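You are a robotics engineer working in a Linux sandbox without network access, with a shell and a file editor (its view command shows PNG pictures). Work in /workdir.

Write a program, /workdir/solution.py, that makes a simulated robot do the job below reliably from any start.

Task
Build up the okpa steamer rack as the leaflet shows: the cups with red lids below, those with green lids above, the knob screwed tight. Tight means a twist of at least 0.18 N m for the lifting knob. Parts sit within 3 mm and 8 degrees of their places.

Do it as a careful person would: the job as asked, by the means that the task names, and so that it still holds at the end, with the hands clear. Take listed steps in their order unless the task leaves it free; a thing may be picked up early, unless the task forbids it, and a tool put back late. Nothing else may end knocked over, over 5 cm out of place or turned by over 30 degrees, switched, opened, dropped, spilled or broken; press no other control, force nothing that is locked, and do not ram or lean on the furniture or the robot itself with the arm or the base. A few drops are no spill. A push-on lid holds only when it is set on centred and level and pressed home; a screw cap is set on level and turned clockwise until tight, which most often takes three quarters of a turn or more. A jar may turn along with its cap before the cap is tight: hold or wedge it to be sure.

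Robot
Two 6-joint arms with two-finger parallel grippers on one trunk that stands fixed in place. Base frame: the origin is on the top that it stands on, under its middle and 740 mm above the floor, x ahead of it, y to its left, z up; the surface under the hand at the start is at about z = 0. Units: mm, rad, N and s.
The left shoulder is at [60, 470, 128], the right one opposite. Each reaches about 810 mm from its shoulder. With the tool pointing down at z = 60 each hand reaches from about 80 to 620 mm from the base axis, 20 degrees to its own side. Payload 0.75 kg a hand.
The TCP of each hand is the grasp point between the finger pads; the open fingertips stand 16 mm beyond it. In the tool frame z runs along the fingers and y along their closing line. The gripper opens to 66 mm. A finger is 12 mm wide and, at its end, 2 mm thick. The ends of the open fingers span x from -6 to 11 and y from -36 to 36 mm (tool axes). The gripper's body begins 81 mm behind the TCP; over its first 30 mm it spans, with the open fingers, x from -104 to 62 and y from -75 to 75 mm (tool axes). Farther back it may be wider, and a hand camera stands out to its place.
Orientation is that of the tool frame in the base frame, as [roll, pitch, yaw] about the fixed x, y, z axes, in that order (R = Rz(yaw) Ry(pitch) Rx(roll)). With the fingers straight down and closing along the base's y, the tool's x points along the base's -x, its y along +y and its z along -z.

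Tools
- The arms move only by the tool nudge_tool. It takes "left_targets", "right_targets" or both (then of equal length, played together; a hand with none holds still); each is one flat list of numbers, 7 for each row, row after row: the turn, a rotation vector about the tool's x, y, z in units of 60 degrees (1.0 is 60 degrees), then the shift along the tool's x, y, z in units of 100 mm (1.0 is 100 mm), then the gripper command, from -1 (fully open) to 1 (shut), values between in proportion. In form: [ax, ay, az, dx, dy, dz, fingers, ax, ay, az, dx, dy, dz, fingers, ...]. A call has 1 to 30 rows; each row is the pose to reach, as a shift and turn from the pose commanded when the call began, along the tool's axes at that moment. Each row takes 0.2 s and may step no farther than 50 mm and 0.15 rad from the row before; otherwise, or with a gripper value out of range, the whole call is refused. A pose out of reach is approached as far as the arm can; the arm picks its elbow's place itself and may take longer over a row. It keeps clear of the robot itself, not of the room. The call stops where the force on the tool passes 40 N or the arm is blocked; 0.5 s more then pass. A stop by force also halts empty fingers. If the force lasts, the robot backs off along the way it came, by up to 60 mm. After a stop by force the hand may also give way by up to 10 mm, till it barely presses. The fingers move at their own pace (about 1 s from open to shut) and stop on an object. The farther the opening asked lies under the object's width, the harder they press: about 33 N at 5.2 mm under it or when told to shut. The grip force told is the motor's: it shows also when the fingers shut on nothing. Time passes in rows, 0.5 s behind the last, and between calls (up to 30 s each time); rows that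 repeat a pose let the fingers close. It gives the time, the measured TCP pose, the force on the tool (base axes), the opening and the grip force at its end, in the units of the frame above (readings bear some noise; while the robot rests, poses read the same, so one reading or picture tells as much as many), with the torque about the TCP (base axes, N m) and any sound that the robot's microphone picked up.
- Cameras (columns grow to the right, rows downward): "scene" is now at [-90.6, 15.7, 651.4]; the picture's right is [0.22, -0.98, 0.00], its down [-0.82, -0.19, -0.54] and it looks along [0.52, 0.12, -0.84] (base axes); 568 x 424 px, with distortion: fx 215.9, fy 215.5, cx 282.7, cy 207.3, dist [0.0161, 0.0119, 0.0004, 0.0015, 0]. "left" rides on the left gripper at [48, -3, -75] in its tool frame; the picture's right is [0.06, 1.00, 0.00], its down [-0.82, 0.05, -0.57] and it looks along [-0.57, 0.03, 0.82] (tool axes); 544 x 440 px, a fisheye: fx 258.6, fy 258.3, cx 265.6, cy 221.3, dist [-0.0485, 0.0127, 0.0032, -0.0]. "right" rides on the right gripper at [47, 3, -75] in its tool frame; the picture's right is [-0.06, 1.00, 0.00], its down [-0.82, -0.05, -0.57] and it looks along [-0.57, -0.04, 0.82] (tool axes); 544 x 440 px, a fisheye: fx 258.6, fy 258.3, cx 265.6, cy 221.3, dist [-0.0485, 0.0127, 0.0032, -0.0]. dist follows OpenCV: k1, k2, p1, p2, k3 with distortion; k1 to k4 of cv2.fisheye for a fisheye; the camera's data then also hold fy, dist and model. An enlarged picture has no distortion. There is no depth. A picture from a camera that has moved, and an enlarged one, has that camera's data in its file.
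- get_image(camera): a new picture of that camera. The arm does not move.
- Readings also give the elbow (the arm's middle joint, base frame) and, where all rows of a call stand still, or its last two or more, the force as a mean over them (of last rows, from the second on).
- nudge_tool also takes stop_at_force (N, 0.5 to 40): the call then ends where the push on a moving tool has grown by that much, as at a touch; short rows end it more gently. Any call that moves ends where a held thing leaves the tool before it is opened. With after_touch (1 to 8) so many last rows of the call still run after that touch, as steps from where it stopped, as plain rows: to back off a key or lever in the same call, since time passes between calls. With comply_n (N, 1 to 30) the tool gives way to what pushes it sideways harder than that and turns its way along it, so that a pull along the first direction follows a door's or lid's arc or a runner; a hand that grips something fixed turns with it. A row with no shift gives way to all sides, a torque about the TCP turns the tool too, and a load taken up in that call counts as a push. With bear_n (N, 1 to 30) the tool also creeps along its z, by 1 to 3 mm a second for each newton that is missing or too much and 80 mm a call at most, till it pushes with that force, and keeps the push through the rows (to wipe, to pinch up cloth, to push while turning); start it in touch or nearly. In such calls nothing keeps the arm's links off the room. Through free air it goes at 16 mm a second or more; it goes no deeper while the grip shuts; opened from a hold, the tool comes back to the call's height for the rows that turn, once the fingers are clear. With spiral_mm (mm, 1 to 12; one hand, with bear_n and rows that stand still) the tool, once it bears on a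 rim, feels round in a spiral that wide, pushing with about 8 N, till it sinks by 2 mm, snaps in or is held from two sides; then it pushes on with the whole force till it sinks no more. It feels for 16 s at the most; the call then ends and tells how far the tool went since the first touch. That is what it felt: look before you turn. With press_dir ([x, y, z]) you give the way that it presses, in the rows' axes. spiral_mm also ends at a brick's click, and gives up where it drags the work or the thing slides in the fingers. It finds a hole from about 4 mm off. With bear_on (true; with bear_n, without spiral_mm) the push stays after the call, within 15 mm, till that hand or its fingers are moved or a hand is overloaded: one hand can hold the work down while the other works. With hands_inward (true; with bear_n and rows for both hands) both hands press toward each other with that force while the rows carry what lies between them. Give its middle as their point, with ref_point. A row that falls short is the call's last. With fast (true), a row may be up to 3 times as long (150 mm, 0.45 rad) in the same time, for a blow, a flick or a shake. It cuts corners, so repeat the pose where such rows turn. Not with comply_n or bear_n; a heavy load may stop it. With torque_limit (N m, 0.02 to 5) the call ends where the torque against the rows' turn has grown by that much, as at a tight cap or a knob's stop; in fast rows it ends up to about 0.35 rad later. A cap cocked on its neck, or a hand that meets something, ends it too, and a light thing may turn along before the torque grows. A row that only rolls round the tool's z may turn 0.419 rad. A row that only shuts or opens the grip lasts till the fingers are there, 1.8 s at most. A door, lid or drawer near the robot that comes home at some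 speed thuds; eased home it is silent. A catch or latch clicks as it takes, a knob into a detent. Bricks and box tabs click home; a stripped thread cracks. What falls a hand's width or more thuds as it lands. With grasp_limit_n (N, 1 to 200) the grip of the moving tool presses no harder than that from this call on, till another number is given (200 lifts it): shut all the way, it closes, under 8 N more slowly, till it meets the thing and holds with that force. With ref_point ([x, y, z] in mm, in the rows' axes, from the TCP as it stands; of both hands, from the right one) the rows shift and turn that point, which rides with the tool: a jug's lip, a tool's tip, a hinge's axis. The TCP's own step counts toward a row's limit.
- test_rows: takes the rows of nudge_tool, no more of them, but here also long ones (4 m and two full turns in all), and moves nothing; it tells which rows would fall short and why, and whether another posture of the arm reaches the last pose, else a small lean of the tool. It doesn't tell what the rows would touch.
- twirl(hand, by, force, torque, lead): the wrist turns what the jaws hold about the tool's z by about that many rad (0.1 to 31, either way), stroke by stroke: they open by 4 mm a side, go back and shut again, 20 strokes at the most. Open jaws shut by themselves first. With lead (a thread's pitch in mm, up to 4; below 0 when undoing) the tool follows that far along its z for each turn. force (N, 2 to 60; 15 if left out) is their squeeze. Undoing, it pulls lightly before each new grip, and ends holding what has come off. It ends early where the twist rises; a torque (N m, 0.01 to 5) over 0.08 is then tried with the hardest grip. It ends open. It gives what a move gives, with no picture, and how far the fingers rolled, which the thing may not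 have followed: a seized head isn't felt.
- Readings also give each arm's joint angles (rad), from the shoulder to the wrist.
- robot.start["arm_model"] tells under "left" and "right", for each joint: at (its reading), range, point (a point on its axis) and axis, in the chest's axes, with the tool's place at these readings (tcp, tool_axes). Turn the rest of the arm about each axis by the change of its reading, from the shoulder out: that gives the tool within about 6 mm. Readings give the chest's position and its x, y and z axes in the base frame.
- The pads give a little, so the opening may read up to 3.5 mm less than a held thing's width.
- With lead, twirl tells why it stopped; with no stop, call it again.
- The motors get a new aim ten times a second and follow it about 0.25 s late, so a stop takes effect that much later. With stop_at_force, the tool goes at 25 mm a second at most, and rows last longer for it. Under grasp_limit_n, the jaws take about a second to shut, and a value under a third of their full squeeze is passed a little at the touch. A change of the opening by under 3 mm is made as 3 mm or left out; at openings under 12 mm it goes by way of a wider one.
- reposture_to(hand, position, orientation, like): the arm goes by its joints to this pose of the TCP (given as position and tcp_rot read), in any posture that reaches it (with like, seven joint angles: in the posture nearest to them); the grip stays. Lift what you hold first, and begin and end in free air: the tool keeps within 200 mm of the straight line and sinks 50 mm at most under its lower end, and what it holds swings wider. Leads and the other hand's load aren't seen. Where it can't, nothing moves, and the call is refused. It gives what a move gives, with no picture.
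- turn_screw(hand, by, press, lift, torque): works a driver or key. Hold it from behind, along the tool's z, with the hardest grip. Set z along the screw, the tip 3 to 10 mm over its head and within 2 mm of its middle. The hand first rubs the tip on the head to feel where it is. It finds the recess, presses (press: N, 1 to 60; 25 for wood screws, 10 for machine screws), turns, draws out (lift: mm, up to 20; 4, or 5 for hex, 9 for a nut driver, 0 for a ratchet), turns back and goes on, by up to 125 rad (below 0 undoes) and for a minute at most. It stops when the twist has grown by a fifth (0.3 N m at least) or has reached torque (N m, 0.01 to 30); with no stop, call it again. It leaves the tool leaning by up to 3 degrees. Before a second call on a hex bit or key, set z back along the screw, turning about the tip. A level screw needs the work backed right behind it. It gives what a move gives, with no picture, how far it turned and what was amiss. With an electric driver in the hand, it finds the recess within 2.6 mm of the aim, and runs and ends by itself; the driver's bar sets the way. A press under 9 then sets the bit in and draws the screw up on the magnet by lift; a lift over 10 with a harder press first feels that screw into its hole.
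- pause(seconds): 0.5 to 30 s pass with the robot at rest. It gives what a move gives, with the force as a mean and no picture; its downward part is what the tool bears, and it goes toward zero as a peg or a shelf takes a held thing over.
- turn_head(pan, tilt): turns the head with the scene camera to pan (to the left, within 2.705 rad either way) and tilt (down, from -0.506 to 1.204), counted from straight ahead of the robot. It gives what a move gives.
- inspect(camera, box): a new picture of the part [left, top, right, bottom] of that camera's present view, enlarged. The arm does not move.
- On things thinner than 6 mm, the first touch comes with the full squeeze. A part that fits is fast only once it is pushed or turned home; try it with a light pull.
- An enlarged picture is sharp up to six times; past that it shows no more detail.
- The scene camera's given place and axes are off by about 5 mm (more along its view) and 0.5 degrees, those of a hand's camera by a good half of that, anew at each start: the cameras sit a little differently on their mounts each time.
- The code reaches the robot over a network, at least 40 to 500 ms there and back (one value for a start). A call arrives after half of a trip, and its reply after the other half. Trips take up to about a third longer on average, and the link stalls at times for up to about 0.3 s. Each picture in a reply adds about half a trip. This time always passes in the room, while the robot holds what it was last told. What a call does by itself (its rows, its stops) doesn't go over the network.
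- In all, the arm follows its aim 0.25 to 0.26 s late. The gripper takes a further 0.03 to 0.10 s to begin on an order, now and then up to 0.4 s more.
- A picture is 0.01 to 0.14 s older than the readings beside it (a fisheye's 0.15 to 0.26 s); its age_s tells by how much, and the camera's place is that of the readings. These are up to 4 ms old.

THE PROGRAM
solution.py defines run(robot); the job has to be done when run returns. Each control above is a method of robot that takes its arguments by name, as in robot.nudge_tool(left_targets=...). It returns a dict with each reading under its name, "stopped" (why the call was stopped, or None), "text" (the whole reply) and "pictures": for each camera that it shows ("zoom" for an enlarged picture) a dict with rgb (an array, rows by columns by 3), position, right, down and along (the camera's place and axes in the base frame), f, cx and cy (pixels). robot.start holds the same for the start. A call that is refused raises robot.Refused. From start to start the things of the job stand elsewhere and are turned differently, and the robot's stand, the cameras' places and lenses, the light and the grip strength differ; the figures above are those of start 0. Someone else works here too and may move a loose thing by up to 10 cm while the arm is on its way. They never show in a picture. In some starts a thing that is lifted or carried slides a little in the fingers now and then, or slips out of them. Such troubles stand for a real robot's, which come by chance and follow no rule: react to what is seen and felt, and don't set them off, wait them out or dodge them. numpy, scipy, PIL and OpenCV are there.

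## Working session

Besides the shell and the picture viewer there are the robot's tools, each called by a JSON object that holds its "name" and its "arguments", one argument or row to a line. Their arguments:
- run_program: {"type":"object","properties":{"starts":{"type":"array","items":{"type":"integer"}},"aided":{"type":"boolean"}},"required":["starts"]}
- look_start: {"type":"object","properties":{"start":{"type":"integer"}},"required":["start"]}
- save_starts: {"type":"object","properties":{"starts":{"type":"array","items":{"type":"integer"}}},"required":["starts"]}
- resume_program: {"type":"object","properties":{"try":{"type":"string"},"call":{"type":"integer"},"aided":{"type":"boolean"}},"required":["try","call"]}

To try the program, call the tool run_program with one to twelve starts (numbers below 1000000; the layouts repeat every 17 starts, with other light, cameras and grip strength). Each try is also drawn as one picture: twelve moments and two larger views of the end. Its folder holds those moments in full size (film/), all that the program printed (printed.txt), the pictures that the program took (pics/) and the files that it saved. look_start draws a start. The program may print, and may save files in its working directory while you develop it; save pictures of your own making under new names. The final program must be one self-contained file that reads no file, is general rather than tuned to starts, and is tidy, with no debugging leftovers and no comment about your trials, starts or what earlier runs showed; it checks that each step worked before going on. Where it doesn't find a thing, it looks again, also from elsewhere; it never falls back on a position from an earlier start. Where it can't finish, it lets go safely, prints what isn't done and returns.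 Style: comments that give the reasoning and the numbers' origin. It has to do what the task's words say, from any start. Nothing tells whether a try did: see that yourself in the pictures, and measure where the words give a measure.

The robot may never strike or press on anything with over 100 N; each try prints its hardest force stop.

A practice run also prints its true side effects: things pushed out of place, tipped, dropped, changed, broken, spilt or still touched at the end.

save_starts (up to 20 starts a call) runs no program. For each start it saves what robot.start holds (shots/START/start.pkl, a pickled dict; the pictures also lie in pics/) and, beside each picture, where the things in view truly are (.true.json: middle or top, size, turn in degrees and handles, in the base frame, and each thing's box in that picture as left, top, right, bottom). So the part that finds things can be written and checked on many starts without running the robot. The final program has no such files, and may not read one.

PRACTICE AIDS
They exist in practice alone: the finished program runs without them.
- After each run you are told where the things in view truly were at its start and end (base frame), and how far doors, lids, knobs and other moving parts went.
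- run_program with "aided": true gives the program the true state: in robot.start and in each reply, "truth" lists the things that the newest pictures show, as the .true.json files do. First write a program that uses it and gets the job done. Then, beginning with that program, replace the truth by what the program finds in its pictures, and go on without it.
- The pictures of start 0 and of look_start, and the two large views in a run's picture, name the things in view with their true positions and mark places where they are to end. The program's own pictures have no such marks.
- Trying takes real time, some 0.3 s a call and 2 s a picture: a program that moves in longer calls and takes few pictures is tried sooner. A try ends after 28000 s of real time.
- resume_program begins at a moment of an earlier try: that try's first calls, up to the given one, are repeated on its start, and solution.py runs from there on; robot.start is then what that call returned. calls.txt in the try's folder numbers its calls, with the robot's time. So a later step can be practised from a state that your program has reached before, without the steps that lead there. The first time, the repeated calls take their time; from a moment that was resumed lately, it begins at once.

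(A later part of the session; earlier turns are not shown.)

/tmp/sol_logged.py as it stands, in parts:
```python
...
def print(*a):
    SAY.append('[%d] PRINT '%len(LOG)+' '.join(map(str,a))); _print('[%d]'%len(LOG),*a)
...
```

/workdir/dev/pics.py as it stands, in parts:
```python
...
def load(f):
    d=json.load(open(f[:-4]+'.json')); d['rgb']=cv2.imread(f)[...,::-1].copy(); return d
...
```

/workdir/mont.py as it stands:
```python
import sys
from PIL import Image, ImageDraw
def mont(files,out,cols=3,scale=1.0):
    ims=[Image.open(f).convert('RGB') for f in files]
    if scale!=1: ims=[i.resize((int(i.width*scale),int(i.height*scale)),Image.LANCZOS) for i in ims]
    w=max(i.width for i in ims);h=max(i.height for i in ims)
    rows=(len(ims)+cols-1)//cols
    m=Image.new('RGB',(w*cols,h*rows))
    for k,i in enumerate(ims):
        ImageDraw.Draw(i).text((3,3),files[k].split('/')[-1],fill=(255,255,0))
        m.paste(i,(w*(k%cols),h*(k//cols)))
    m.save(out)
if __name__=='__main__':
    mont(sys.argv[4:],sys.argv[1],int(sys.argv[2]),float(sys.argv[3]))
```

{"name": "run_program", "arguments": {
  "starts": [143,144,145,147,148,149,150,151,152,153,154,155]
}}

```text
start 143: the program ran to its end; ended at 775 s after 604 calls; force stops 0; side effects: none; picture: runs/040_start143/film.png
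truly, at the start (base frame, mm): steamer stand middle [346.0, -25.0, 80.0], turned 157.0 degrees; steamer tier middle [454.0, 297.0, 24.0], turned 2.0 degrees; red okpa cup middle [23.0, 119.0, 26.0], turned 49.0 degrees; red okpa cup middle [260.0, -372.0, 35.0], turned 11.0 degrees; red okpa cup middle [235.0, 216.0, 35.0], turned -68.0 degrees; red okpa cup middle [323.0, -168.0, 25.0], turned 172.0 degrees; steamer tier middle [496.0, -401.0, 24.0], turned -101.0 degrees; green okpa cup middle [267.0, -460.0, 35.0], turned 58.0 degrees; green okpa cup middle [79.0, 289.0, 26.0], turned 94.0 degrees; green okpa cup middle [136.0, -237.0, 26.0], turned 48.0 degrees; green okpa cup middle [324.0, 147.0, 35.0], turned -150.0 degrees; spacer sleeve middle [498.0, 72.0, 20.0], turned -76.0 degrees; lifting knob middle [409.0, -225.0, 23.0], turned -126.0 degrees; yellow t-shirt middle [300.0, 544.0, 35.0], its own corners (two of the hem, then the upper outer ends) [[295.0, 463.0, 2.0], [277.0, 539.0, 1.0], [398.0, 561.0, 1.0], [227.0, 483.0, 3.0]], the middle of its top edge [352.0, 636.0, 2.0], 17% lying open; right cup board middle [360.0, -350.0, 5.0], turned -90.0 degrees; left cup board middle [360.0, 250.0, 5.0], turned -90.0 degrees
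truly, at the end (base frame, mm): steamer stand middle [347.0, -24.0, 80.0], turned 157.0 degrees; steamer tier middle [347.0, -24.0, 130.0], turned -23.0 degrees; red okpa cup middle [401.0, -1.0, 44.0], turned 118.0 degrees; red okpa cup middle [292.0, -47.0, 44.0], turned 89.0 degrees; red okpa cup middle [325.0, 31.0, 44.0], turned -70.0 degrees; red okpa cup middle [369.0, -79.0, 44.0], turned 160.0 degrees; steamer tier middle [347.0, -24.0, 60.0], turned -23.0 degrees; green okpa cup middle [369.0, -78.0, 114.0], turned 44.0 degrees; green okpa cup middle [401.0, -3.0, 114.0], turned 171.0 degrees; green okpa cup middle [293.0, -47.0, 114.0], turned 111.0 degrees; green okpa cup middle [325.0, 30.0, 114.0], turned -164.0 degrees; lifting knob middle [347.0, -24.0, 159.0], turned -147.0 degrees; yellow t-shirt middle [300.0, 544.0, 35.0], its own corners (two of the hem, then the upper outer ends) [[295.0, 463.0, 2.0], [277.0, 539.0, 1.0], [398.0, 561.0, 1.0], [227.0, 483.0, 3.0]], the middle of its top edge [352.0, 636.0, 2.0], 17% lying open; right cup board middle [360.0, -350.0, 5.0], turned -90.0 degrees; left cup board middle [360.0, 250.0, 5.0], turned -90.0 degrees
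Looking again: the tier is no longer where it was.
The rack is built and its knob is tight.

start 144: the program ran to its end; ended at 873 s after 634 calls; force stops 0; side effects: none; picture: runs/040_start144/film.png
truly, at the start (base frame, mm): steamer stand middle [333.0, 128.0, 80.0], turned 104.0 degrees; steamer tier middle [499.0, 429.0, 24.0], turned 7.0 degrees; red okpa cup middle [241.0, 535.0, 35.0], turned -50.0 degrees; red okpa cup middle [238.0, -215.0, 35.0], turned 130.0 degrees; red okpa cup middle [91.0, 258.0, 26.0], turned 162.0 degrees; red okpa cup middle [479.0, -117.0, 35.0], turned 55.0 degrees; steamer tier middle [412.0, -316.0, 24.0], turned -4.0 degrees; green okpa cup middle [238.0, -303.0, 35.0], turned 90.0 degrees; green okpa cup middle [225.0, 431.0, 35.0], turned 162.0 degrees; green okpa cup middle [163.0, -71.0, 25.0], turned 95.0 degrees; green okpa cup middle [495.0, 54.0, 26.0], turned -85.0 degrees; spacer sleeve middle [484.0, 188.0, 20.0], turned -42.0 degrees; lifting knob middle [477.0, -20.0, 14.0], turned 160.0 degrees; right cup board middle [360.0, -200.0, 5.0], turned -90.0 degrees; steamer leaflet middle [640.0, 100.0, 133.0], turned -90.0 degrees; left cup board middle [336.0, 405.0, 5.0], turned -91.0 degrees
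truly, at the end (base frame, mm): steamer stand middle [336.0, 129.0, 80.0], turned 104.0 degrees; steamer tier middle [336.0, 129.0, 60.0], turned -75.0 degrees; red okpa cup middle [386.0, 100.0, 44.0], turned 51.0 degrees; red okpa cup middle [284.0, 159.0, 44.0], turned 149.0 degrees; red okpa cup middle [307.0, 78.0, 44.0], turned 94.0 degrees; steamer tier middle [336.0, 128.0, 130.0], turned 105.0 degrees; green okpa cup middle [307.0, 78.0, 114.0], turned 165.0 degrees; green okpa cup middle [366.0, 180.0, 114.0], turned 128.0 degrees; green okpa cup middle [387.0, 100.0, 114.0], turned 27.0 degrees; green okpa cup middle [285.0, 157.0, 114.0], turned -144.0 degrees; lifting knob middle [336.0, 129.0, 159.0], turned 138.0 degrees; left cup board middle [336.0, 405.0, 5.0], turned -91.0 degrees; yellow t-shirt middle [300.0, 694.0, 35.0], its own corners (two of the hem, then the upper outer ends) [[295.0, 613.0, 2.0], [277.0, 689.0, 1.0], [398.0, 711.0, 1.0], [227.0, 633.0, 3.0]], the middle of its top edge [352.0, 786.0, 2.0], 17% lying open; right cup board middle [360.0, -200.0, 5.0], turned -90.0 degrees
Looking again: the red cup is no longer where it was.
The rack is built and its knob is tight.

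start 145: the program ran to its end; ended at 912 s after 627 calls; force stops 0; side effects: none; picture: runs/040_start145/film.png
truly, at the start (base frame, mm): steamer stand middle [269.0, 69.0, 80.0], turned 27.0 degrees; steamer tier middle [504.0, 416.0, 24.0], turned 2.0 degrees; red okpa cup middle [273.0, 478.0, 35.0], turned 149.0 degrees; red okpa cup middle [231.0, -259.0, 35.0], turned 129.0 degrees; red okpa cup middle [170.0, 246.0, 26.0], turned 46.0 degrees; red okpa cup middle [348.0, -65.0, 25.0], turned 179.0 degrees; steamer tier middle [419.0, -391.0, 24.0], turned 95.0 degrees; green okpa cup middle [230.0, -347.0, 35.0], turned 89.0 degrees; green okpa cup middle [81.0, 299.0, 26.0], turned -96.0 degrees; green okpa cup middle [233.0, -135.0, 35.0], turned 164.0 degrees; green okpa cup middle [329.0, 248.0, 35.0], turned -149.0 degrees; spacer sleeve middle [466.0, -19.0, 20.0], turned 60.0 degrees; lifting knob middle [498.0, -116.0, 23.0], turned 149.0 degrees; right cup board middle [353.0, -245.0, 5.0], turned -91.0 degrees; steamer leaflet middle [641.0, 76.0, 133.0], turned -91.0 degrees; left cup board middle [363.0, 352.0, 5.0], turned -89.0 degrees
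truly, at the end (base frame, mm): steamer stand middle [282.0, 60.0, 80.0], turned 21.0 degrees; steamer tier middle [283.0, 60.0, 130.0], turned -69.0 degrees; red okpa cup middle [336.0, 37.0, 44.0], turned 96.0 degrees; red okpa cup middle [259.0, 8.0, 44.0], turned 180.0 degrees; red okpa cup middle [229.0, 84.0, 44.0], turned 123.0 degrees; steamer tier middle [283.0, 60.0, 60.0], turned -159.0 degrees; green okpa cup middle [336.0, 36.0, 114.0], turned 77.0 degrees; green okpa cup middle [228.0, 85.0, 114.0], turned -82.0 degrees; green okpa cup middle [259.0, 7.0, 114.0], turned 171.0 degrees; green okpa cup middle [306.0, 115.0, 114.0], turned -174.0 degrees; lifting knob middle [282.0, 60.0, 159.0], turned 155.0 degrees; left cup board middle [363.0, 352.0, 5.0], turned -89.0 degrees; yellow t-shirt middle [300.0, 644.0, 35.0], its own corners (two of the hem, then the upper outer ends) [[295.0, 563.0, 2.0], [277.0, 639.0, 1.0], [398.0, 661.0, 1.0], [227.0, 583.0, 3.0]], the middle of its top edge [352.0, 736.0, 2.0], 17% lying open; right cup board middle [353.0, -245.0, 5.0], turned -91.0 degrees
Looking again: the knob, the rack or the grip gave way before the twist was reached.
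Looking again: the rack has been moved.
The rack is built and its knob is tight.

start 147: the program ran to its end; ended at 665 s after 529 calls; force stops 0; side effects: none; picture: runs/040_start147/film.png
truly, at the start (base frame, mm): steamer stand middle [290.0, 144.0, 80.0], turned -64.0 degrees; steamer tier middle [418.0, 490.0, 24.0], turned -90.0 degrees; red okpa cup middle [260.0, 553.0, 35.0], turned -15.0 degrees; red okpa cup middle [238.0, -165.0, 35.0], turned 130.0 degrees; red okpa cup middle [207.0, 445.0, 35.0], turned 96.0 degrees; red okpa cup middle [336.0, -55.0, 35.0], turned -119.0 degrees; steamer tier middle [425.0, -267.0, 24.0], turned 103.0 degrees; green okpa cup middle [107.0, -245.0, 26.0], turned 24.0 degrees; green okpa cup middle [135.0, 338.0, 26.0], turned 176.0 degrees; green okpa cup middle [112.0, -34.0, 26.0], turned -1.0 degrees; green okpa cup middle [412.0, 333.0, 35.0], turned 83.0 degrees; spacer sleeve middle [484.0, 73.0, 20.0], turned 156.0 degrees; lifting knob middle [506.0, -28.0, 23.0], turned -68.0 degrees; right cup board middle [360.0, -150.0, 5.0], turned -90.0 degrees; steamer leaflet middle [649.0, 124.0, 133.0], turned -90.0 degrees; left cup board middle [360.0, 450.0, 5.0], turned -90.0 degrees
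truly, at the end (base frame, mm): steamer stand middle [290.0, 142.0, 80.0], turned -65.0 degrees; steamer tier middle [290.0, 142.0, 60.0], turned -155.0 degrees; red okpa cup middle [234.0, 163.0, 44.0], turned -96.0 degrees; red okpa cup middle [345.0, 122.0, 44.0], turned 86.0 degrees; red okpa cup middle [270.0, 87.0, 44.0], turned -77.0 degrees; steamer tier middle [290.0, 142.0, 130.0], turned -155.0 degrees; green okpa cup middle [346.0, 122.0, 114.0], turned -37.0 degrees; green okpa cup middle [234.0, 162.0, 114.0], turned 168.0 degrees; green okpa cup middle [270.0, 87.0, 114.0], turned 28.0 degrees; green okpa cup middle [310.0, 197.0, 114.0], turned 57.0 degrees; lifting knob middle [290.0, 142.0, 159.0], turned -44.0 degrees; left cup board middle [360.0, 450.0, 5.0], turned -90.0 degrees; yellow t-shirt middle [300.0, 744.0, 35.0], its own corners (two of the hem, then the upper outer ends) [[295.0, 663.0, 2.0], [277.0, 739.0, 1.0], [398.0, 760.0, 1.0], [227.0, 683.0, 3.0]], the middle of its top edge [353.0, 836.0, 2.0], 17% lying open; right cup board middle [360.0, -150.0, 5.0], turned -90.0 degrees
The rack is built and its knob is tight.

start 148: the program ran to its end; ended at 1084 s after 636 calls; force stops 0; side effects: none; picture: runs/040_start148/film.png
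truly, at the start (base frame, mm): steamer stand middle [271.0, 96.0, 80.0], turned 176.0 degrees; steamer tier middle [396.0, 396.0, 24.0], turned 93.0 degrees; red okpa cup middle [204.0, 465.0, 35.0], turned 103.0 degrees; red okpa cup middle [20.0, -296.0, 26.0], turned 34.0 degrees; red okpa cup middle [66.0, 237.0, 26.0], turned 124.0 degrees; red okpa cup middle [444.0, -90.0, 25.0], turned -176.0 degrees; steamer tier middle [485.0, -334.0, 24.0], turned 95.0 degrees; green okpa cup middle [261.0, -363.0, 35.0], turned 149.0 degrees; green okpa cup middle [238.0, 379.0, 35.0], turned 130.0 degrees; green okpa cup middle [258.0, -262.0, 35.0], turned -175.0 degrees; green okpa cup middle [482.0, -22.0, 26.0], turned -22.0 degrees; spacer sleeve middle [325.0, 266.0, 29.0], turned 6.0 degrees; lifting knob middle [499.0, 116.0, 14.0], turned 27.0 degrees; right cup board middle [354.0, -281.0, 5.0], turned -91.0 degrees; steamer leaflet middle [647.0, 47.0, 133.0], turned -89.0 degrees; left cup board middle [360.0, 365.0, 5.0], turned -90.0 degrees
truly, at the end (base frame, mm): steamer stand middle [272.0, 97.0, 80.0], turned 175.0 degrees; steamer tier middle [272.0, 96.0, 60.0], turned 85.0 degrees; red okpa cup middle [227.0, 58.0, 44.0], turned -109.0 degrees; red okpa cup middle [234.0, 142.0, 44.0], turned 146.0 degrees; red okpa cup middle [310.0, 52.0, 44.0], turned -162.0 degrees; steamer tier middle [272.0, 96.0, 130.0], turned 176.0 degrees; green okpa cup middle [310.0, 52.0, 114.0], turned 143.0 degrees; green okpa cup middle [233.0, 140.0, 114.0], turned 83.0 degrees; green okpa cup middle [316.0, 134.0, 114.0], turned -108.0 degrees; green okpa cup middle [227.0, 59.0, 114.0], turned 6.0 degrees; lifting knob middle [272.0, 97.0, 159.0], turned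 -16.0 degrees; left cup board middle [360.0, 365.0, 5.0], turned -90.0 degrees; yellow t-shirt middle [300.0, 644.0, 35.0], its own corners (two of the hem, then the upper outer ends) [[295.0, 563.0, 2.0], [277.0, 639.0, 1.0], [398.0, 660.0, 1.0], [227.0, 583.0, 3.0]], the middle of its top edge [353.0, 736.0, 2.0], 17% lying open; right cup board middle [354.0, -281.0, 5.0], turned -91.0 degrees
Looking again: the green cup is no longer where it was.
The rack is built and its knob is tight.

start 149: the program ran to its end; ended at 1318 s after 702 calls; force stops 0; side effects: none; picture: runs/040_start149/film.png
truly, at the start (base frame, mm): steamer stand middle [328.0, 171.0, 80.0], turned 166.0 degrees; steamer tier middle [418.0, 490.0, 24.0], turned -90.0 degrees; red okpa cup middle [152.0, 603.0, 25.0], turned 16.0 degrees; red okpa cup middle [238.0, -165.0, 35.0], turned 130.0 degrees; red okpa cup middle [275.0, 341.0, 35.0], turned -50.0 degrees; red okpa cup middle [334.0, 45.0, 25.0], turned -165.0 degrees; steamer tier middle [443.0, -248.0, 24.0], turned -59.0 degrees; green okpa cup middle [151.0, -266.0, 26.0], turned -146.0 degrees; green okpa cup middle [144.0, 312.0, 26.0], turned -174.0 degrees; green okpa cup middle [154.0, -16.0, 25.0], turned -117.0 degrees; green okpa cup middle [380.0, 328.0, 35.0], turned 93.0 degrees; spacer sleeve middle [490.0, 205.0, 20.0], turned -113.0 degrees; lifting knob middle [464.0, -53.0, 23.0], turned -39.0 degrees; right cup board middle [360.0, -150.0, 5.0], turned -90.0 degrees; steamer leaflet middle [640.0, 245.0, 133.0], turned -89.0 degrees; left cup board middle [360.0, 450.0, 5.0], turned -90.0 degrees
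truly, at the end (base frame, mm): steamer stand middle [333.0, 171.0, 80.0], turned 166.0 degrees; steamer tier middle [333.0, 171.0, 60.0], turned -106.0 degrees; red okpa cup middle [362.0, 120.0, 44.0], turned 171.0 degrees; red okpa cup middle [281.0, 143.0, 44.0], turned 167.0 degrees; red okpa cup middle [305.0, 224.0, 44.0], turned -76.0 degrees; steamer tier middle [333.0, 171.0, 130.0], turned 76.0 degrees; green okpa cup middle [363.0, 121.0, 114.0], turned 70.0 degrees; green okpa cup middle [283.0, 140.0, 114.0], turned -166.0 degrees; green okpa cup middle [383.0, 200.0, 114.0], turned -76.0 degrees; green okpa cup middle [303.0, 222.0, 114.0], turned 67.0 degrees; lifting knob middle [333.0, 171.0, 159.0], turned -90.0 degrees; left cup board middle [360.0, 450.0, 5.0], turned -90.0 degrees; yellow t-shirt middle [300.0, 744.0, 35.0], its own corners (two of the hem, then the upper outer ends) [[295.0, 663.0, 2.0], [277.0, 739.0, 1.0], [398.0, 761.0, 1.0], [227.0, 683.0, 3.0]], the middle of its top edge [352.0, 836.0, 2.0], 17% lying open; steamer leaflet middle [640.0, 245.0, 133.0], turned -89.0 degrees; right cup board middle [360.0, -150.0, 5.0], turned -90.0 degrees
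Looking again: the knob is no longer where it was.
The rack is built and its knob is tight.

start 150: the program ran to its end; ended at 683 s after 540 calls; force stops 0; side effects: none; picture: runs/040_start150/film.png
truly, at the start (base frame, mm): steamer stand middle [278.0, -52.0, 80.0], turned 86.0 degrees; steamer tier middle [479.0, 303.0, 24.0], turned -93.0 degrees; red okpa cup middle [51.0, 294.0, 26.0], turned -108.0 degrees; red okpa cup middle [273.0, -316.0, 35.0], turned -119.0 degrees; red okpa cup middle [130.0, 148.0, 26.0], turned 23.0 degrees; red okpa cup middle [469.0, -228.0, 35.0], turned -173.0 degrees; steamer tier middle [494.0, -395.0, 24.0], turned 88.0 degrees; green okpa cup middle [233.0, -442.0, 35.0], turned 88.0 degrees; green okpa cup middle [274.0, 382.0, 35.0], turned -11.0 degrees; green okpa cup middle [126.0, -212.0, 26.0], turned -110.0 degrees; green okpa cup middle [366.0, 112.0, 35.0], turned 40.0 degrees; spacer sleeve middle [460.0, 75.0, 13.0], turned -2.0 degrees; lifting knob middle [466.0, -57.0, 14.0], turned 9.0 degrees; yellow t-shirt middle [300.0, 544.0, 35.0], its own corners (two of the hem, then the upper outer ends) [[295.0, 463.0, 2.0], [277.0, 539.0, 1.0], [398.0, 560.0, 1.0], [227.0, 483.0, 3.0]], the middle of its top edge [353.0, 636.0, 2.0], 17% lying open; left cup board middle [360.0, 250.0, 5.0], turned -90.0 degrees; right cup board middle [358.0, -343.0, 5.0], turned -92.0 degrees
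truly, at the end (base frame, mm): steamer stand middle [279.0, -50.0, 80.0], turned 86.0 degrees; steamer tier middle [278.0, -50.0, 60.0], turned 176.0 degrees; red okpa cup middle [322.0, -13.0, 44.0], turned -6.0 degrees; red okpa cup middle [234.0, -89.0, 44.0], turned -45.0 degrees; red okpa cup middle [240.0, -7.0, 44.0], turned 33.0 degrees; red okpa cup middle [317.0, -95.0, 44.0], turned -149.0 degrees; steamer tier middle [279.0, -50.0, 130.0], turned 177.0 degrees; green okpa cup middle [318.0, -94.0, 114.0], turned 143.0 degrees; green okpa cup middle [322.0, -11.0, 114.0], turned 13.0 degrees; green okpa cup middle [235.0, -89.0, 114.0], turned -101.0 degrees; green okpa cup middle [240.0, -5.0, 114.0], turned 30.0 degrees; lifting knob middle [279.0, -50.0, 159.0], turned 11.0 degrees; yellow t-shirt middle [300.0, 544.0, 35.0], its own corners (two of the hem, then the upper outer ends) [[295.0, 463.0, 2.0], [277.0, 539.0, 1.0], [398.0, 560.0, 1.0], [227.0, 483.0, 3.0]], the middle of its top edge [353.0, 636.0, 2.0], 17% lying open; right cup board middle [358.0, -343.0, 5.0], turned -92.0 degrees; left cup board middle [360.0, 250.0, 5.0], turned -90.0 degrees
The rack is built and its knob is tight.

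start 151: the program ran to its end; ended at 785 s after 576 calls; force stops 0; side effects: none; picture: runs/040_start151/film.png
truly, at the start (base frame, mm): steamer stand middle [307.0, 40.0, 80.0], turned 86.0 degrees; steamer tier middle [448.0, 381.0, 24.0], turned 175.0 degrees; red okpa cup middle [101.0, 221.0, 26.0], turned 45.0 degrees; red okpa cup middle [238.0, -245.0, 35.0], turned 128.0 degrees; red okpa cup middle [268.0, 343.0, 35.0], turned -140.0 degrees; red okpa cup middle [475.0, 61.0, 26.0], turned -18.0 degrees; steamer tier middle [485.0, -301.0, 24.0], turned -65.0 degrees; green okpa cup middle [264.0, -350.0, 35.0], turned 124.0 degrees; green okpa cup middle [158.0, 351.0, 26.0], turned -103.0 degrees; green okpa cup middle [242.0, -157.0, 35.0], turned 168.0 degrees; green okpa cup middle [404.0, 163.0, 25.0], turned 180.0 degrees; spacer sleeve middle [472.0, 138.0, 20.0], turned 141.0 degrees; lifting knob middle [488.0, -38.0, 14.0], turned -126.0 degrees; right cup board middle [361.0, -235.0, 5.0], turned -92.0 degrees; steamer leaflet middle [640.0, 50.0, 133.0], turned -90.0 degrees; left cup board middle [360.0, 350.0, 5.0], turned -90.0 degrees
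truly, at the end (base frame, mm): steamer stand middle [310.0, 44.0, 80.0], turned 86.0 degrees; steamer tier middle [310.0, 44.0, 130.0], turned 86.0 degrees; red okpa cup middle [271.0, 90.0, 44.0], turned 71.0 degrees; red okpa cup middle [264.0, 5.0, 44.0], turned -179.0 degrees; red okpa cup middle [348.0, 0.0, 44.0], turned 12.0 degrees; steamer tier middle [310.0, 44.0, 60.0], turned -5.0 degrees; green okpa cup middle [350.0, -1.0, 114.0], turned 86.0 degrees; green okpa cup middle [272.0, 89.0, 114.0], turned -119.0 degrees; green okpa cup middle [266.0, 5.0, 114.0], turned 171.0 degrees; green okpa cup middle [354.0, 82.0, 114.0], turned 156.0 degrees; lifting knob middle [310.0, 44.0, 159.0], turned -135.0 degrees; left cup board middle [360.0, 350.0, 5.0], turned -90.0 degrees; yellow t-shirt middle [300.0, 644.0, 35.0], its own corners (two of the hem, then the upper outer ends) [[295.0, 563.0, 2.0], [277.0, 639.0, 1.0], [398.0, 660.0, 1.0], [227.0, 583.0, 3.0]], the middle of its top edge [353.0, 736.0, 2.0], 17% lying open; right cup board middle [361.0, -235.0, 5.0], turned -92.0 degrees
The rack is built and its knob is tight.

start 152: the program ran to its end; ended at 808 s after 627 calls; force stops 0; side effects: none; picture: runs/040_start152/film.png
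truly, at the start (base frame, mm): steamer stand middle [325.0, 7.0, 80.0], turned -91.0 degrees; steamer tier middle [424.0, 384.0, 24.0], turned -90.0 degrees; red okpa cup middle [53.0, 252.0, 26.0], turned -119.0 degrees; red okpa cup middle [241.0, -268.0, 35.0], turned 131.0 degrees; red okpa cup middle [139.0, 303.0, 26.0], turned -3.0 degrees; red okpa cup middle [478.0, 33.0, 26.0], turned 95.0 degrees; steamer tier middle [445.0, -346.0, 24.0], turned 161.0 degrees; green okpa cup middle [206.0, -361.0, 35.0], turned -124.0 degrees; green okpa cup middle [236.0, 213.0, 35.0], turned 153.0 degrees; green okpa cup middle [114.0, -113.0, 26.0], turned -82.0 degrees; green okpa cup middle [398.0, 183.0, 30.0], turned -105.0 degrees; spacer sleeve middle [370.0, 258.0, 29.0], turned 133.0 degrees; lifting knob middle [494.0, -44.0, 14.0], turned -124.0 degrees; yellow t-shirt middle [300.0, 644.0, 35.0], its own corners (two of the hem, then the upper outer ends) [[295.0, 563.0, 2.0], [277.0, 639.0, 1.0], [398.0, 660.0, 1.0], [227.0, 583.0, 3.0]], the middle of its top edge [353.0, 736.0, 2.0], 17% lying open; right cup board middle [362.0, -251.0, 5.0], turned -89.0 degrees; left cup board middle [366.0, 344.0, 5.0], turned -90.0 degrees
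truly, at the end (base frame, mm): steamer stand middle [327.0, 6.0, 80.0], turned -92.0 degrees; steamer tier middle [327.0, 6.0, 130.0], turned 178.0 degrees; red okpa cup middle [286.0, 49.0, 44.0], turned -119.0 degrees; red okpa cup middle [284.0, -34.0, 44.0], turned 130.0 degrees; red okpa cup middle [368.0, -37.0, 44.0], turned -53.0 degrees; red okpa cup middle [369.0, 47.0, 44.0], turned 54.0 degrees; steamer tier middle [327.0, 6.0, 60.0], turned 178.0 degrees; green okpa cup middle [368.0, -37.0, 114.0], turned -168.0 degrees; green okpa cup middle [286.0, 48.0, 114.0], turned 150.0 degrees; green okpa cup middle [283.0, -33.0, 114.0], turned -106.0 degrees; green okpa cup middle [369.0, 46.0, 114.0], turned -104.0 degrees; lifting knob middle [327.0, 6.0, 159.0], turned 150.0 degrees; yellow t-shirt middle [300.0, 644.0, 35.0], its own corners (two of the hem, then the upper outer ends) [[295.0, 563.0, 2.0], [277.0, 639.0, 1.0], [398.0, 660.0, 1.0], [227.0, 583.0, 3.0]], the middle of its top edge [353.0, 736.0, 2.0], 17% lying open; left cup board middle [366.0, 344.0, 5.0], turned -90.0 degrees; right cup board middle [362.0, -251.0, 5.0], turned -89.0 degrees
Looking again: the red cup is no longer where it was.
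The rack is built and its knob is tight.

start 153: the program ran to its end; ended at 728 s after 588 calls; force stops 0; side effects: none; picture: runs/040_start153/film.png
truly, at the start (base frame, mm): steamer stand middle [339.0, 150.0, 80.0], turned 90.0 degrees; steamer tier middle [407.0, 474.0, 24.0], turned 85.0 degrees; red okpa cup middle [113.0, 291.0, 26.0], turned -158.0 degrees; red okpa cup middle [261.0, -224.0, 35.0], turned 100.0 degrees; red okpa cup middle [233.0, 519.0, 35.0], turned -72.0 degrees; red okpa cup middle [328.0, -68.0, 35.0], turned 79.0 degrees; steamer tier middle [425.0, -278.0, 24.0], turned -102.0 degrees; green okpa cup middle [238.0, -303.0, 35.0], turned 90.0 degrees; green okpa cup middle [204.0, 430.0, 35.0], turned 5.0 degrees; green okpa cup middle [111.0, -67.0, 26.0], turned 134.0 degrees; green okpa cup middle [472.0, 312.0, 35.0], turned 75.0 degrees; spacer sleeve middle [473.0, 154.0, 20.0], turned 31.0 degrees; lifting knob middle [484.0, 75.0, 14.0], turned 10.0 degrees; right cup board middle [360.0, -200.0, 5.0], turned -90.0 degrees; steamer leaflet middle [640.0, 100.0, 133.0], turned -90.0 degrees; left cup board middle [360.0, 400.0, 5.0], turned -90.0 degrees
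truly, at the end (base frame, mm): steamer stand middle [340.0, 149.0, 80.0], turned 89.0 degrees; steamer tier middle [341.0, 149.0, 60.0], turned -1.0 degrees; red okpa cup middle [300.0, 191.0, 44.0], turned -74.0 degrees; red okpa cup middle [380.0, 107.0, 44.0], turned 27.0 degrees; red okpa cup middle [298.0, 109.0, 44.0], turned 132.0 degrees; steamer tier middle [340.0, 150.0, 130.0], turned -1.0 degrees; green okpa cup middle [380.0, 107.0, 114.0], turned 57.0 degrees; green okpa cup middle [298.0, 192.0, 114.0], turned -23.0 degrees; green okpa cup middle [298.0, 109.0, 114.0], turned 158.0 degrees; green okpa cup middle [382.0, 190.0, 114.0], turned 57.0 degrees; lifting knob middle [340.0, 149.0, 159.0], turned -3.0 degrees; left cup board middle [360.0, 400.0, 5.0], turned -90.0 degrees; yellow t-shirt middle [300.0, 694.0, 35.0], its own corners (two of the hem, then the upper outer ends) [[295.0, 613.0, 2.0], [277.0, 689.0, 1.0], [398.0, 710.0, 1.0], [227.0, 633.0, 3.0]], the middle of its top edge [353.0, 786.0, 2.0], 17% lying open; right cup board middle [360.0, -200.0, 5.0], turned -90.0 degrees
Looking again: the knob is another way up than it seemed.
The rack is built and its knob is tight.

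start 154: the program ran to its end; ended at 833 s after 531 calls; force stops 0; side effects: none; picture: runs/040_start154/film.png
truly, at the start (base frame, mm): steamer stand middle [336.0, 68.0, 80.0], turned -82.0 degrees; steamer tier middle [414.0, 421.0, 24.0], turned 89.0 degrees; red okpa cup middle [87.0, 333.0, 26.0], turned -81.0 degrees; red okpa cup middle [248.0, -199.0, 35.0], turned 171.0 degrees; red okpa cup middle [115.0, 219.0, 26.0], turned 32.0 degrees; red okpa cup middle [488.0, -35.0, 26.0], turned -78.0 degrees; steamer tier middle [414.0, -372.0, 24.0], turned -175.0 degrees; green okpa cup middle [251.0, -337.0, 35.0], turned 130.0 degrees; green okpa cup middle [271.0, 356.0, 35.0], turned -178.0 degrees; green okpa cup middle [234.0, -110.0, 35.0], turned 26.0 degrees; green okpa cup middle [397.0, 226.0, 35.0], turned 85.0 degrees; spacer sleeve middle [475.0, 269.0, 29.0], turned -175.0 degrees; lifting knob middle [387.0, -163.0, 23.0], turned -96.0 degrees; yellow t-shirt middle [300.0, 644.0, 35.0], its own corners (two of the hem, then the upper outer ends) [[295.0, 563.0, 2.0], [277.0, 639.0, 1.0], [398.0, 660.0, 1.0], [227.0, 583.0, 3.0]], the middle of its top edge [353.0, 736.0, 2.0], 17% lying open; left cup board middle [360.0, 350.0, 5.0], turned -90.0 degrees; right cup board middle [354.0, -251.0, 5.0], turned -90.0 degrees
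truly, at the end (base frame, mm): steamer stand middle [337.0, 67.0, 80.0], turned -83.0 degrees; steamer tier middle [337.0, 67.0, 60.0], turned 7.0 degrees; red okpa cup middle [300.0, 20.0, 44.0], turned -142.0 degrees; red okpa cup middle [290.0, 104.0, 44.0], turned 61.0 degrees; red okpa cup middle [383.0, 31.0, 44.0], turned -56.0 degrees; steamer tier middle [337.0, 67.0, 130.0], turned -173.0 degrees; green okpa cup middle [383.0, 32.0, 114.0], turned 113.0 degrees; green okpa cup middle [372.0, 112.0, 114.0], turned 164.0 degrees; green okpa cup middle [301.0, 20.0, 114.0], turned -14.0 degrees; green okpa cup middle [291.0, 103.0, 114.0], turned 52.0 degrees; lifting knob middle [337.0, 67.0, 159.0], turned -135.0 degrees; left cup board middle [360.0, 350.0, 5.0], turned -90.0 degrees; yellow t-shirt middle [300.0, 644.0, 35.0], its own corners (two of the hem, then the upper outer ends) [[295.0, 563.0, 2.0], [277.0, 639.0, 1.0], [398.0, 660.0, 1.0], [227.0, 583.0, 3.0]], the middle of its top edge [353.0, 736.0, 2.0], 17% lying open; right cup board middle [354.0, -251.0, 5.0], turned -90.0 degrees
The rack is built and its knob is tight.

start 155: the program ran to its end; ended at 816 s after 582 calls; force stops 0; side effects: none; picture: runs/040_start155/film.png
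truly, at the start (base frame, mm): steamer stand middle [293.0, 74.0, 80.0], turned 3.0 degrees; steamer tier middle [466.0, 395.0, 24.0], turned -84.0 degrees; red okpa cup middle [250.0, 460.0, 35.0], turned 62.0 degrees; red okpa cup middle [228.0, -261.0, 35.0], turned 130.0 degrees; red okpa cup middle [162.0, 233.0, 26.0], turned 119.0 degrees; red okpa cup middle [481.0, 48.0, 26.0], turned -66.0 degrees; steamer tier middle [432.0, -327.0, 24.0], turned 26.0 degrees; green okpa cup middle [227.0, -349.0, 35.0], turned 90.0 degrees; green okpa cup middle [118.0, 328.0, 26.0], turned -85.0 degrees; green okpa cup middle [205.0, -130.0, 35.0], turned 128.0 degrees; green okpa cup middle [501.0, -56.0, 26.0], turned -90.0 degrees; spacer sleeve middle [468.0, 153.0, 20.0], turned 5.0 degrees; lifting knob middle [423.0, -86.0, 14.0], turned -46.0 degrees; yellow t-shirt middle [300.0, 644.0, 35.0], its own corners (two of the hem, then the upper outer ends) [[295.0, 563.0, 2.0], [277.0, 639.0, 1.0], [398.0, 661.0, 1.0], [227.0, 583.0, 3.0]], the middle of its top edge [352.0, 736.0, 2.0], 17% lying open; right cup board middle [350.0, -247.0, 5.0], turned -90.0 degrees; left cup board middle [351.0, 342.0, 5.0], turned -88.0 degrees
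truly, at the end (base frame, mm): steamer stand middle [232.0, 52.0, 80.0], turned 5.0 degrees; steamer tier middle [232.0, 52.0, 60.0], turned -175.0 degrees; red okpa cup middle [277.0, 14.0, 44.0], turned 11.0 degrees; red okpa cup middle [194.0, 6.0, 44.0], turned -162.0 degrees; red okpa cup middle [186.0, 90.0, 44.0], turned 112.0 degrees; steamer tier middle [233.0, 52.0, 130.0], turned 94.0 degrees; green okpa cup middle [271.0, 96.0, 114.0], turned 17.0 degrees; green okpa cup middle [188.0, 90.0, 114.0], turned -92.0 degrees; green okpa cup middle [195.0, 7.0, 114.0], turned 129.0 degrees; green okpa cup middle [276.0, 14.0, 114.0], turned -53.0 degrees; lifting knob middle [232.0, 52.0, 159.0], turned -47.0 degrees; yellow t-shirt middle [300.0, 644.0, 35.0], its own corners (two of the hem, then the upper outer ends) [[295.0, 563.0, 2.0], [277.0, 639.0, 1.0], [398.0, 661.0, 1.0], [227.0, 583.0, 3.0]], the middle of its top edge [352.0, 736.0, 2.0], 17% lying open; left cup board middle [351.0, 342.0, 5.0], turned -88.0 degrees; right cup board middle [350.0, -247.0, 5.0], turned -90.0 degrees
Looking again: the rack has been moved.
Looking again: the right arm stopped short: stopped in row 6 (right hand): the held thing left the tool; the commanded pose is now the measured one.
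The rack is built and its knob is tight.
```

View /workdir/runs/040_start145/film.png

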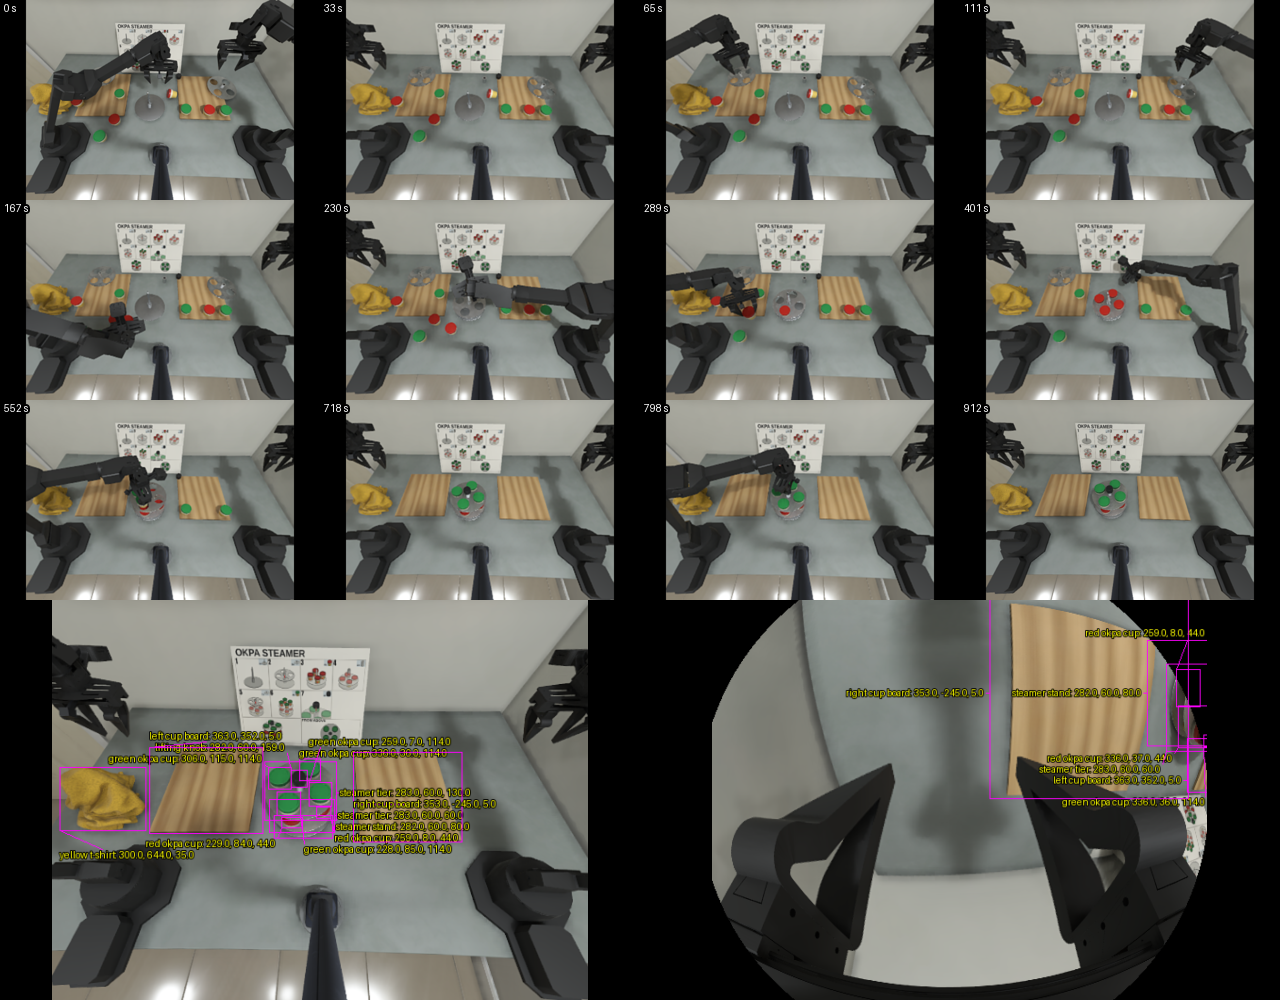

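```bash
cd /workdir && ls runs/040_start145; cat runs/040_start145/printed.txt; tail -95 runs/040_start145/calls.txt | awk '{printf "%s:%s:%s  ", $1,$2,$4} END{print ""}'
```

```text
calls.txt
film
film.png
pics
printed.txt
solution.py
Looking again: the knob, the rack or the grip gave way before the twist was reached.
Looking again: the rack has been moved.
The rack is built and its knob is tight.
533:733.0:nudge_tool  534:734.4:nudge_tool  535:735.7:nudge_tool  536:736.8:nudge_tool  537:738.8:nudge_tool  538:740.5:nudge_tool  539:745.9:nudge_tool  540:747.0:nudge_tool  541:750.1:nudge_tool  542:751.9:nudge_tool  543:757.2:nudge_tool  544:758.4:nudge_tool  545:761.5:nudge_tool  546:763.3:nudge_tool  547:768.6:nudge_tool  548:769.7:nudge_tool  549:772.9:nudge_tool  550:774.6:nudge_tool  551:780.0:nudge_tool  552:781.1:nudge_tool  553:784.5:nudge_tool  554:786.2:nudge_tool  555:791.5:nudge_tool  556:792.7:nudge_tool  557:795.8:nudge_tool  558:797.6:nudge_tool  559:802.9:nudge_tool  560:804.0:nudge_tool  561:807.2:nudge_tool  562:808.9:nudge_tool  563:814.3:nudge_tool  564:815.4:nudge_tool  565:818.6:nudge_tool  566:820.1:nudge_tool  567:825.9:nudge_tool  568:827.2:nudge_tool  569:830.5:nudge_tool  570:832.0:nudge_tool  571:834.6:nudge_tool  572:834.9:get_image  573:835.3:inspect  574:837.4:reposture_to  575:838.4:nudge_tool  576:848.3:nudge_tool  577:849.5:nudge_tool  578:850.4:nudge_tool  579:852.1:pause  580:854.1:nudge_tool  581:858.0:nudge_tool  582:859.8:pause  583:860.0:inspect  584:860.4:inspect  585:860.7:inspect  586:861.1:inspect  587:861.5:inspect  588:861.8:inspect  589:862.2:inspect  590:862.5:inspect  591:863.4:inspect  592:864.6:inspect  593:866.1:reposture_to  594:870.0:nudge_tool  595:870.3:get_image  596:870.6:inspect  597:874.3:nudge_tool  598:874.6:get_image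  599:874.9:inspect  600:878.2:nudge_tool  601:879.3:nudge_tool  602:881.2:nudge_tool  603:883.0:nudge_tool  604:884.0:nudge_tool  605:884.3:get_image  606:884.6:inspect  607:886.8:reposture_to  608:887.8:nudge_tool  609:892.3:nudge_tool  610:893.3:reposture_to  611:894.7:nudge_tool  612:896.7:nudge_tool  613:898.6:nudge_tool  614:902.6:nudge_tool  615:902.8:inspect  616:905.2:pause  617:906.9:pause  618:907.2:inspect  619:907.5:inspect  620:907.9:inspect  621:908.2:inspect  622:908.6:inspect  623:909.0:inspect  624:909.3:inspect  625:909.7:inspect  626:910.5:inspect  627:911.7:inspect  
```

```bash
cd /workdir/runs/040_start145/pics && ls *.png | sort -n | tail -34 | tr '\n' ' '
```

```text
573_zoom.png 575_left.png 576_zoom.png 578_left.png 579_zoom.png 623_left.png 624_zoom.png 635_zoom.png 636_zoom.png 637_zoom.png 638_zoom.png 639_zoom.png 640_zoom.png 641_zoom.png 642_zoom.png 643_zoom.png 644_zoom.png 647_left.png 648_zoom.png 650_left.png 651_zoom.png 657_left.png 658_zoom.png 668_zoom.png 671_zoom.png 672_zoom.png 673_zoom.png 674_zoom.png 675_zoom.png 676_zoom.png 677_zoom.png 678_zoom.png 679_zoom.png 680_zoom.png 
```

```bash
cd /workdir/runs/040_start145/pics && python3 /workdir/mont.py /tmp/m.png 5 0.68 578_left.png 579_zoom.png 623_left.png 624_zoom.png 644_zoom.png 650_left.png 651_zoom.png 657_left.png 658_zoom.png 668_zoom.png && for f in 573 579 624 643 644 648 651 658 668 679 680; do python3 -c "
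import json;d=json.load(open('${f}_zoom.json'));print($f,{k:d[k] for k in d if k in('f','cx','cy','box')})"; done
```

```text
573 {'f': 1152.0, 'cx': 392.1, 'cy': 185.5}
579 {'f': 1152.0, 'cx': 392.1, 'cy': 185.5}
624 {'f': 1152.0, 'cx': 392.1, 'cy': 185.5}
643 {'f': 1140.4, 'cx': 391.0, 'cy': 187.9}
644 {'f': 1152.0, 'cx': 387.8, 'cy': 185.5}
648 {'f': 1152.0, 'cx': 387.8, 'cy': 185.5}
651 {'f': 1152.0, 'cx': 387.8, 'cy': 185.5}
658 {'f': 1164.9, 'cx': 389.0, 'cy': 187.6}
668 {'f': 1164.9, 'cx': 389.0, 'cy': 187.6}
679 {'f': 1152.0, 'cx': 383.3, 'cy': 194.5}
680 {'f': 1163.8, 'cx': 375.5, 'cy': 200.8}
```

View /tmp/m.png

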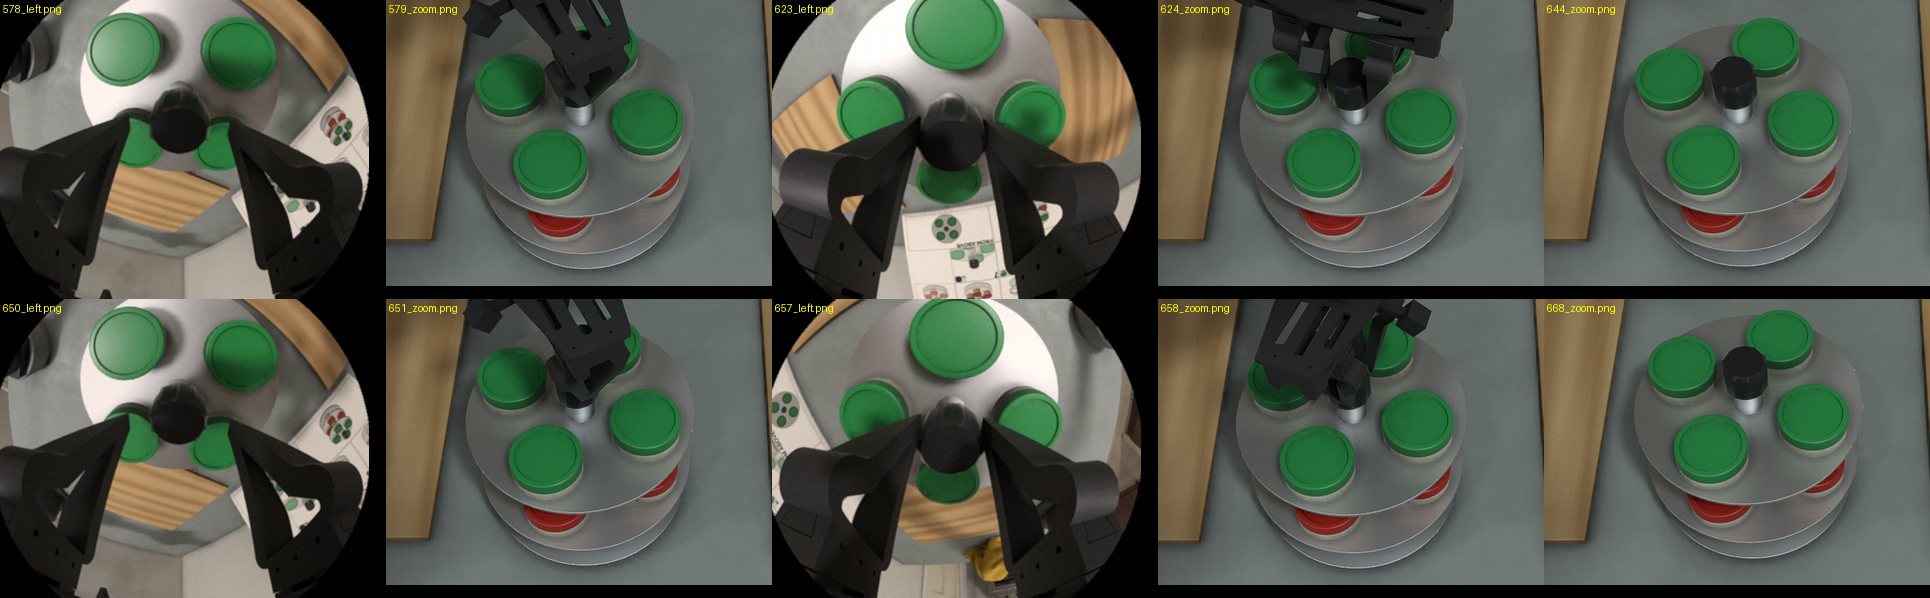

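```bash
cd /workdir && cat > solution.py <<'E'
import numpy as np
def run(robot):
    def tell(tag, r):
        t = robot.get_image(camera='left').get('truth') or []
        print(tag, 'q6 %.3f' % r['left_joint angles'][6], r['left_position'], 'F', r['left_ft_force'], 'T', r['left_ft_torque'], 'w', r['left_grip_width'], r['left_grip_force'], r['stopped'],
              [(x['name'][-5:], x['centre'], x['yaw']) for x in t if 'knob' in x['name'] or 'stand' in x['name']])
    tell('start', robot.start)
    tell('shut', robot.nudge_tool(left_targets=[0, 0, 0, 0, 0, 0, 1], grasp_limit_n=200))
    for i in range(10):
        rows = [[0, 0, a / np.radians(60), 0, 0, 0, 1] for a in (.03, .06, .09)]
        tell('roll %d' % i, robot.nudge_tool(left_targets=np.ravel(rows).tolist()))
E
```

```text
(no output)
```

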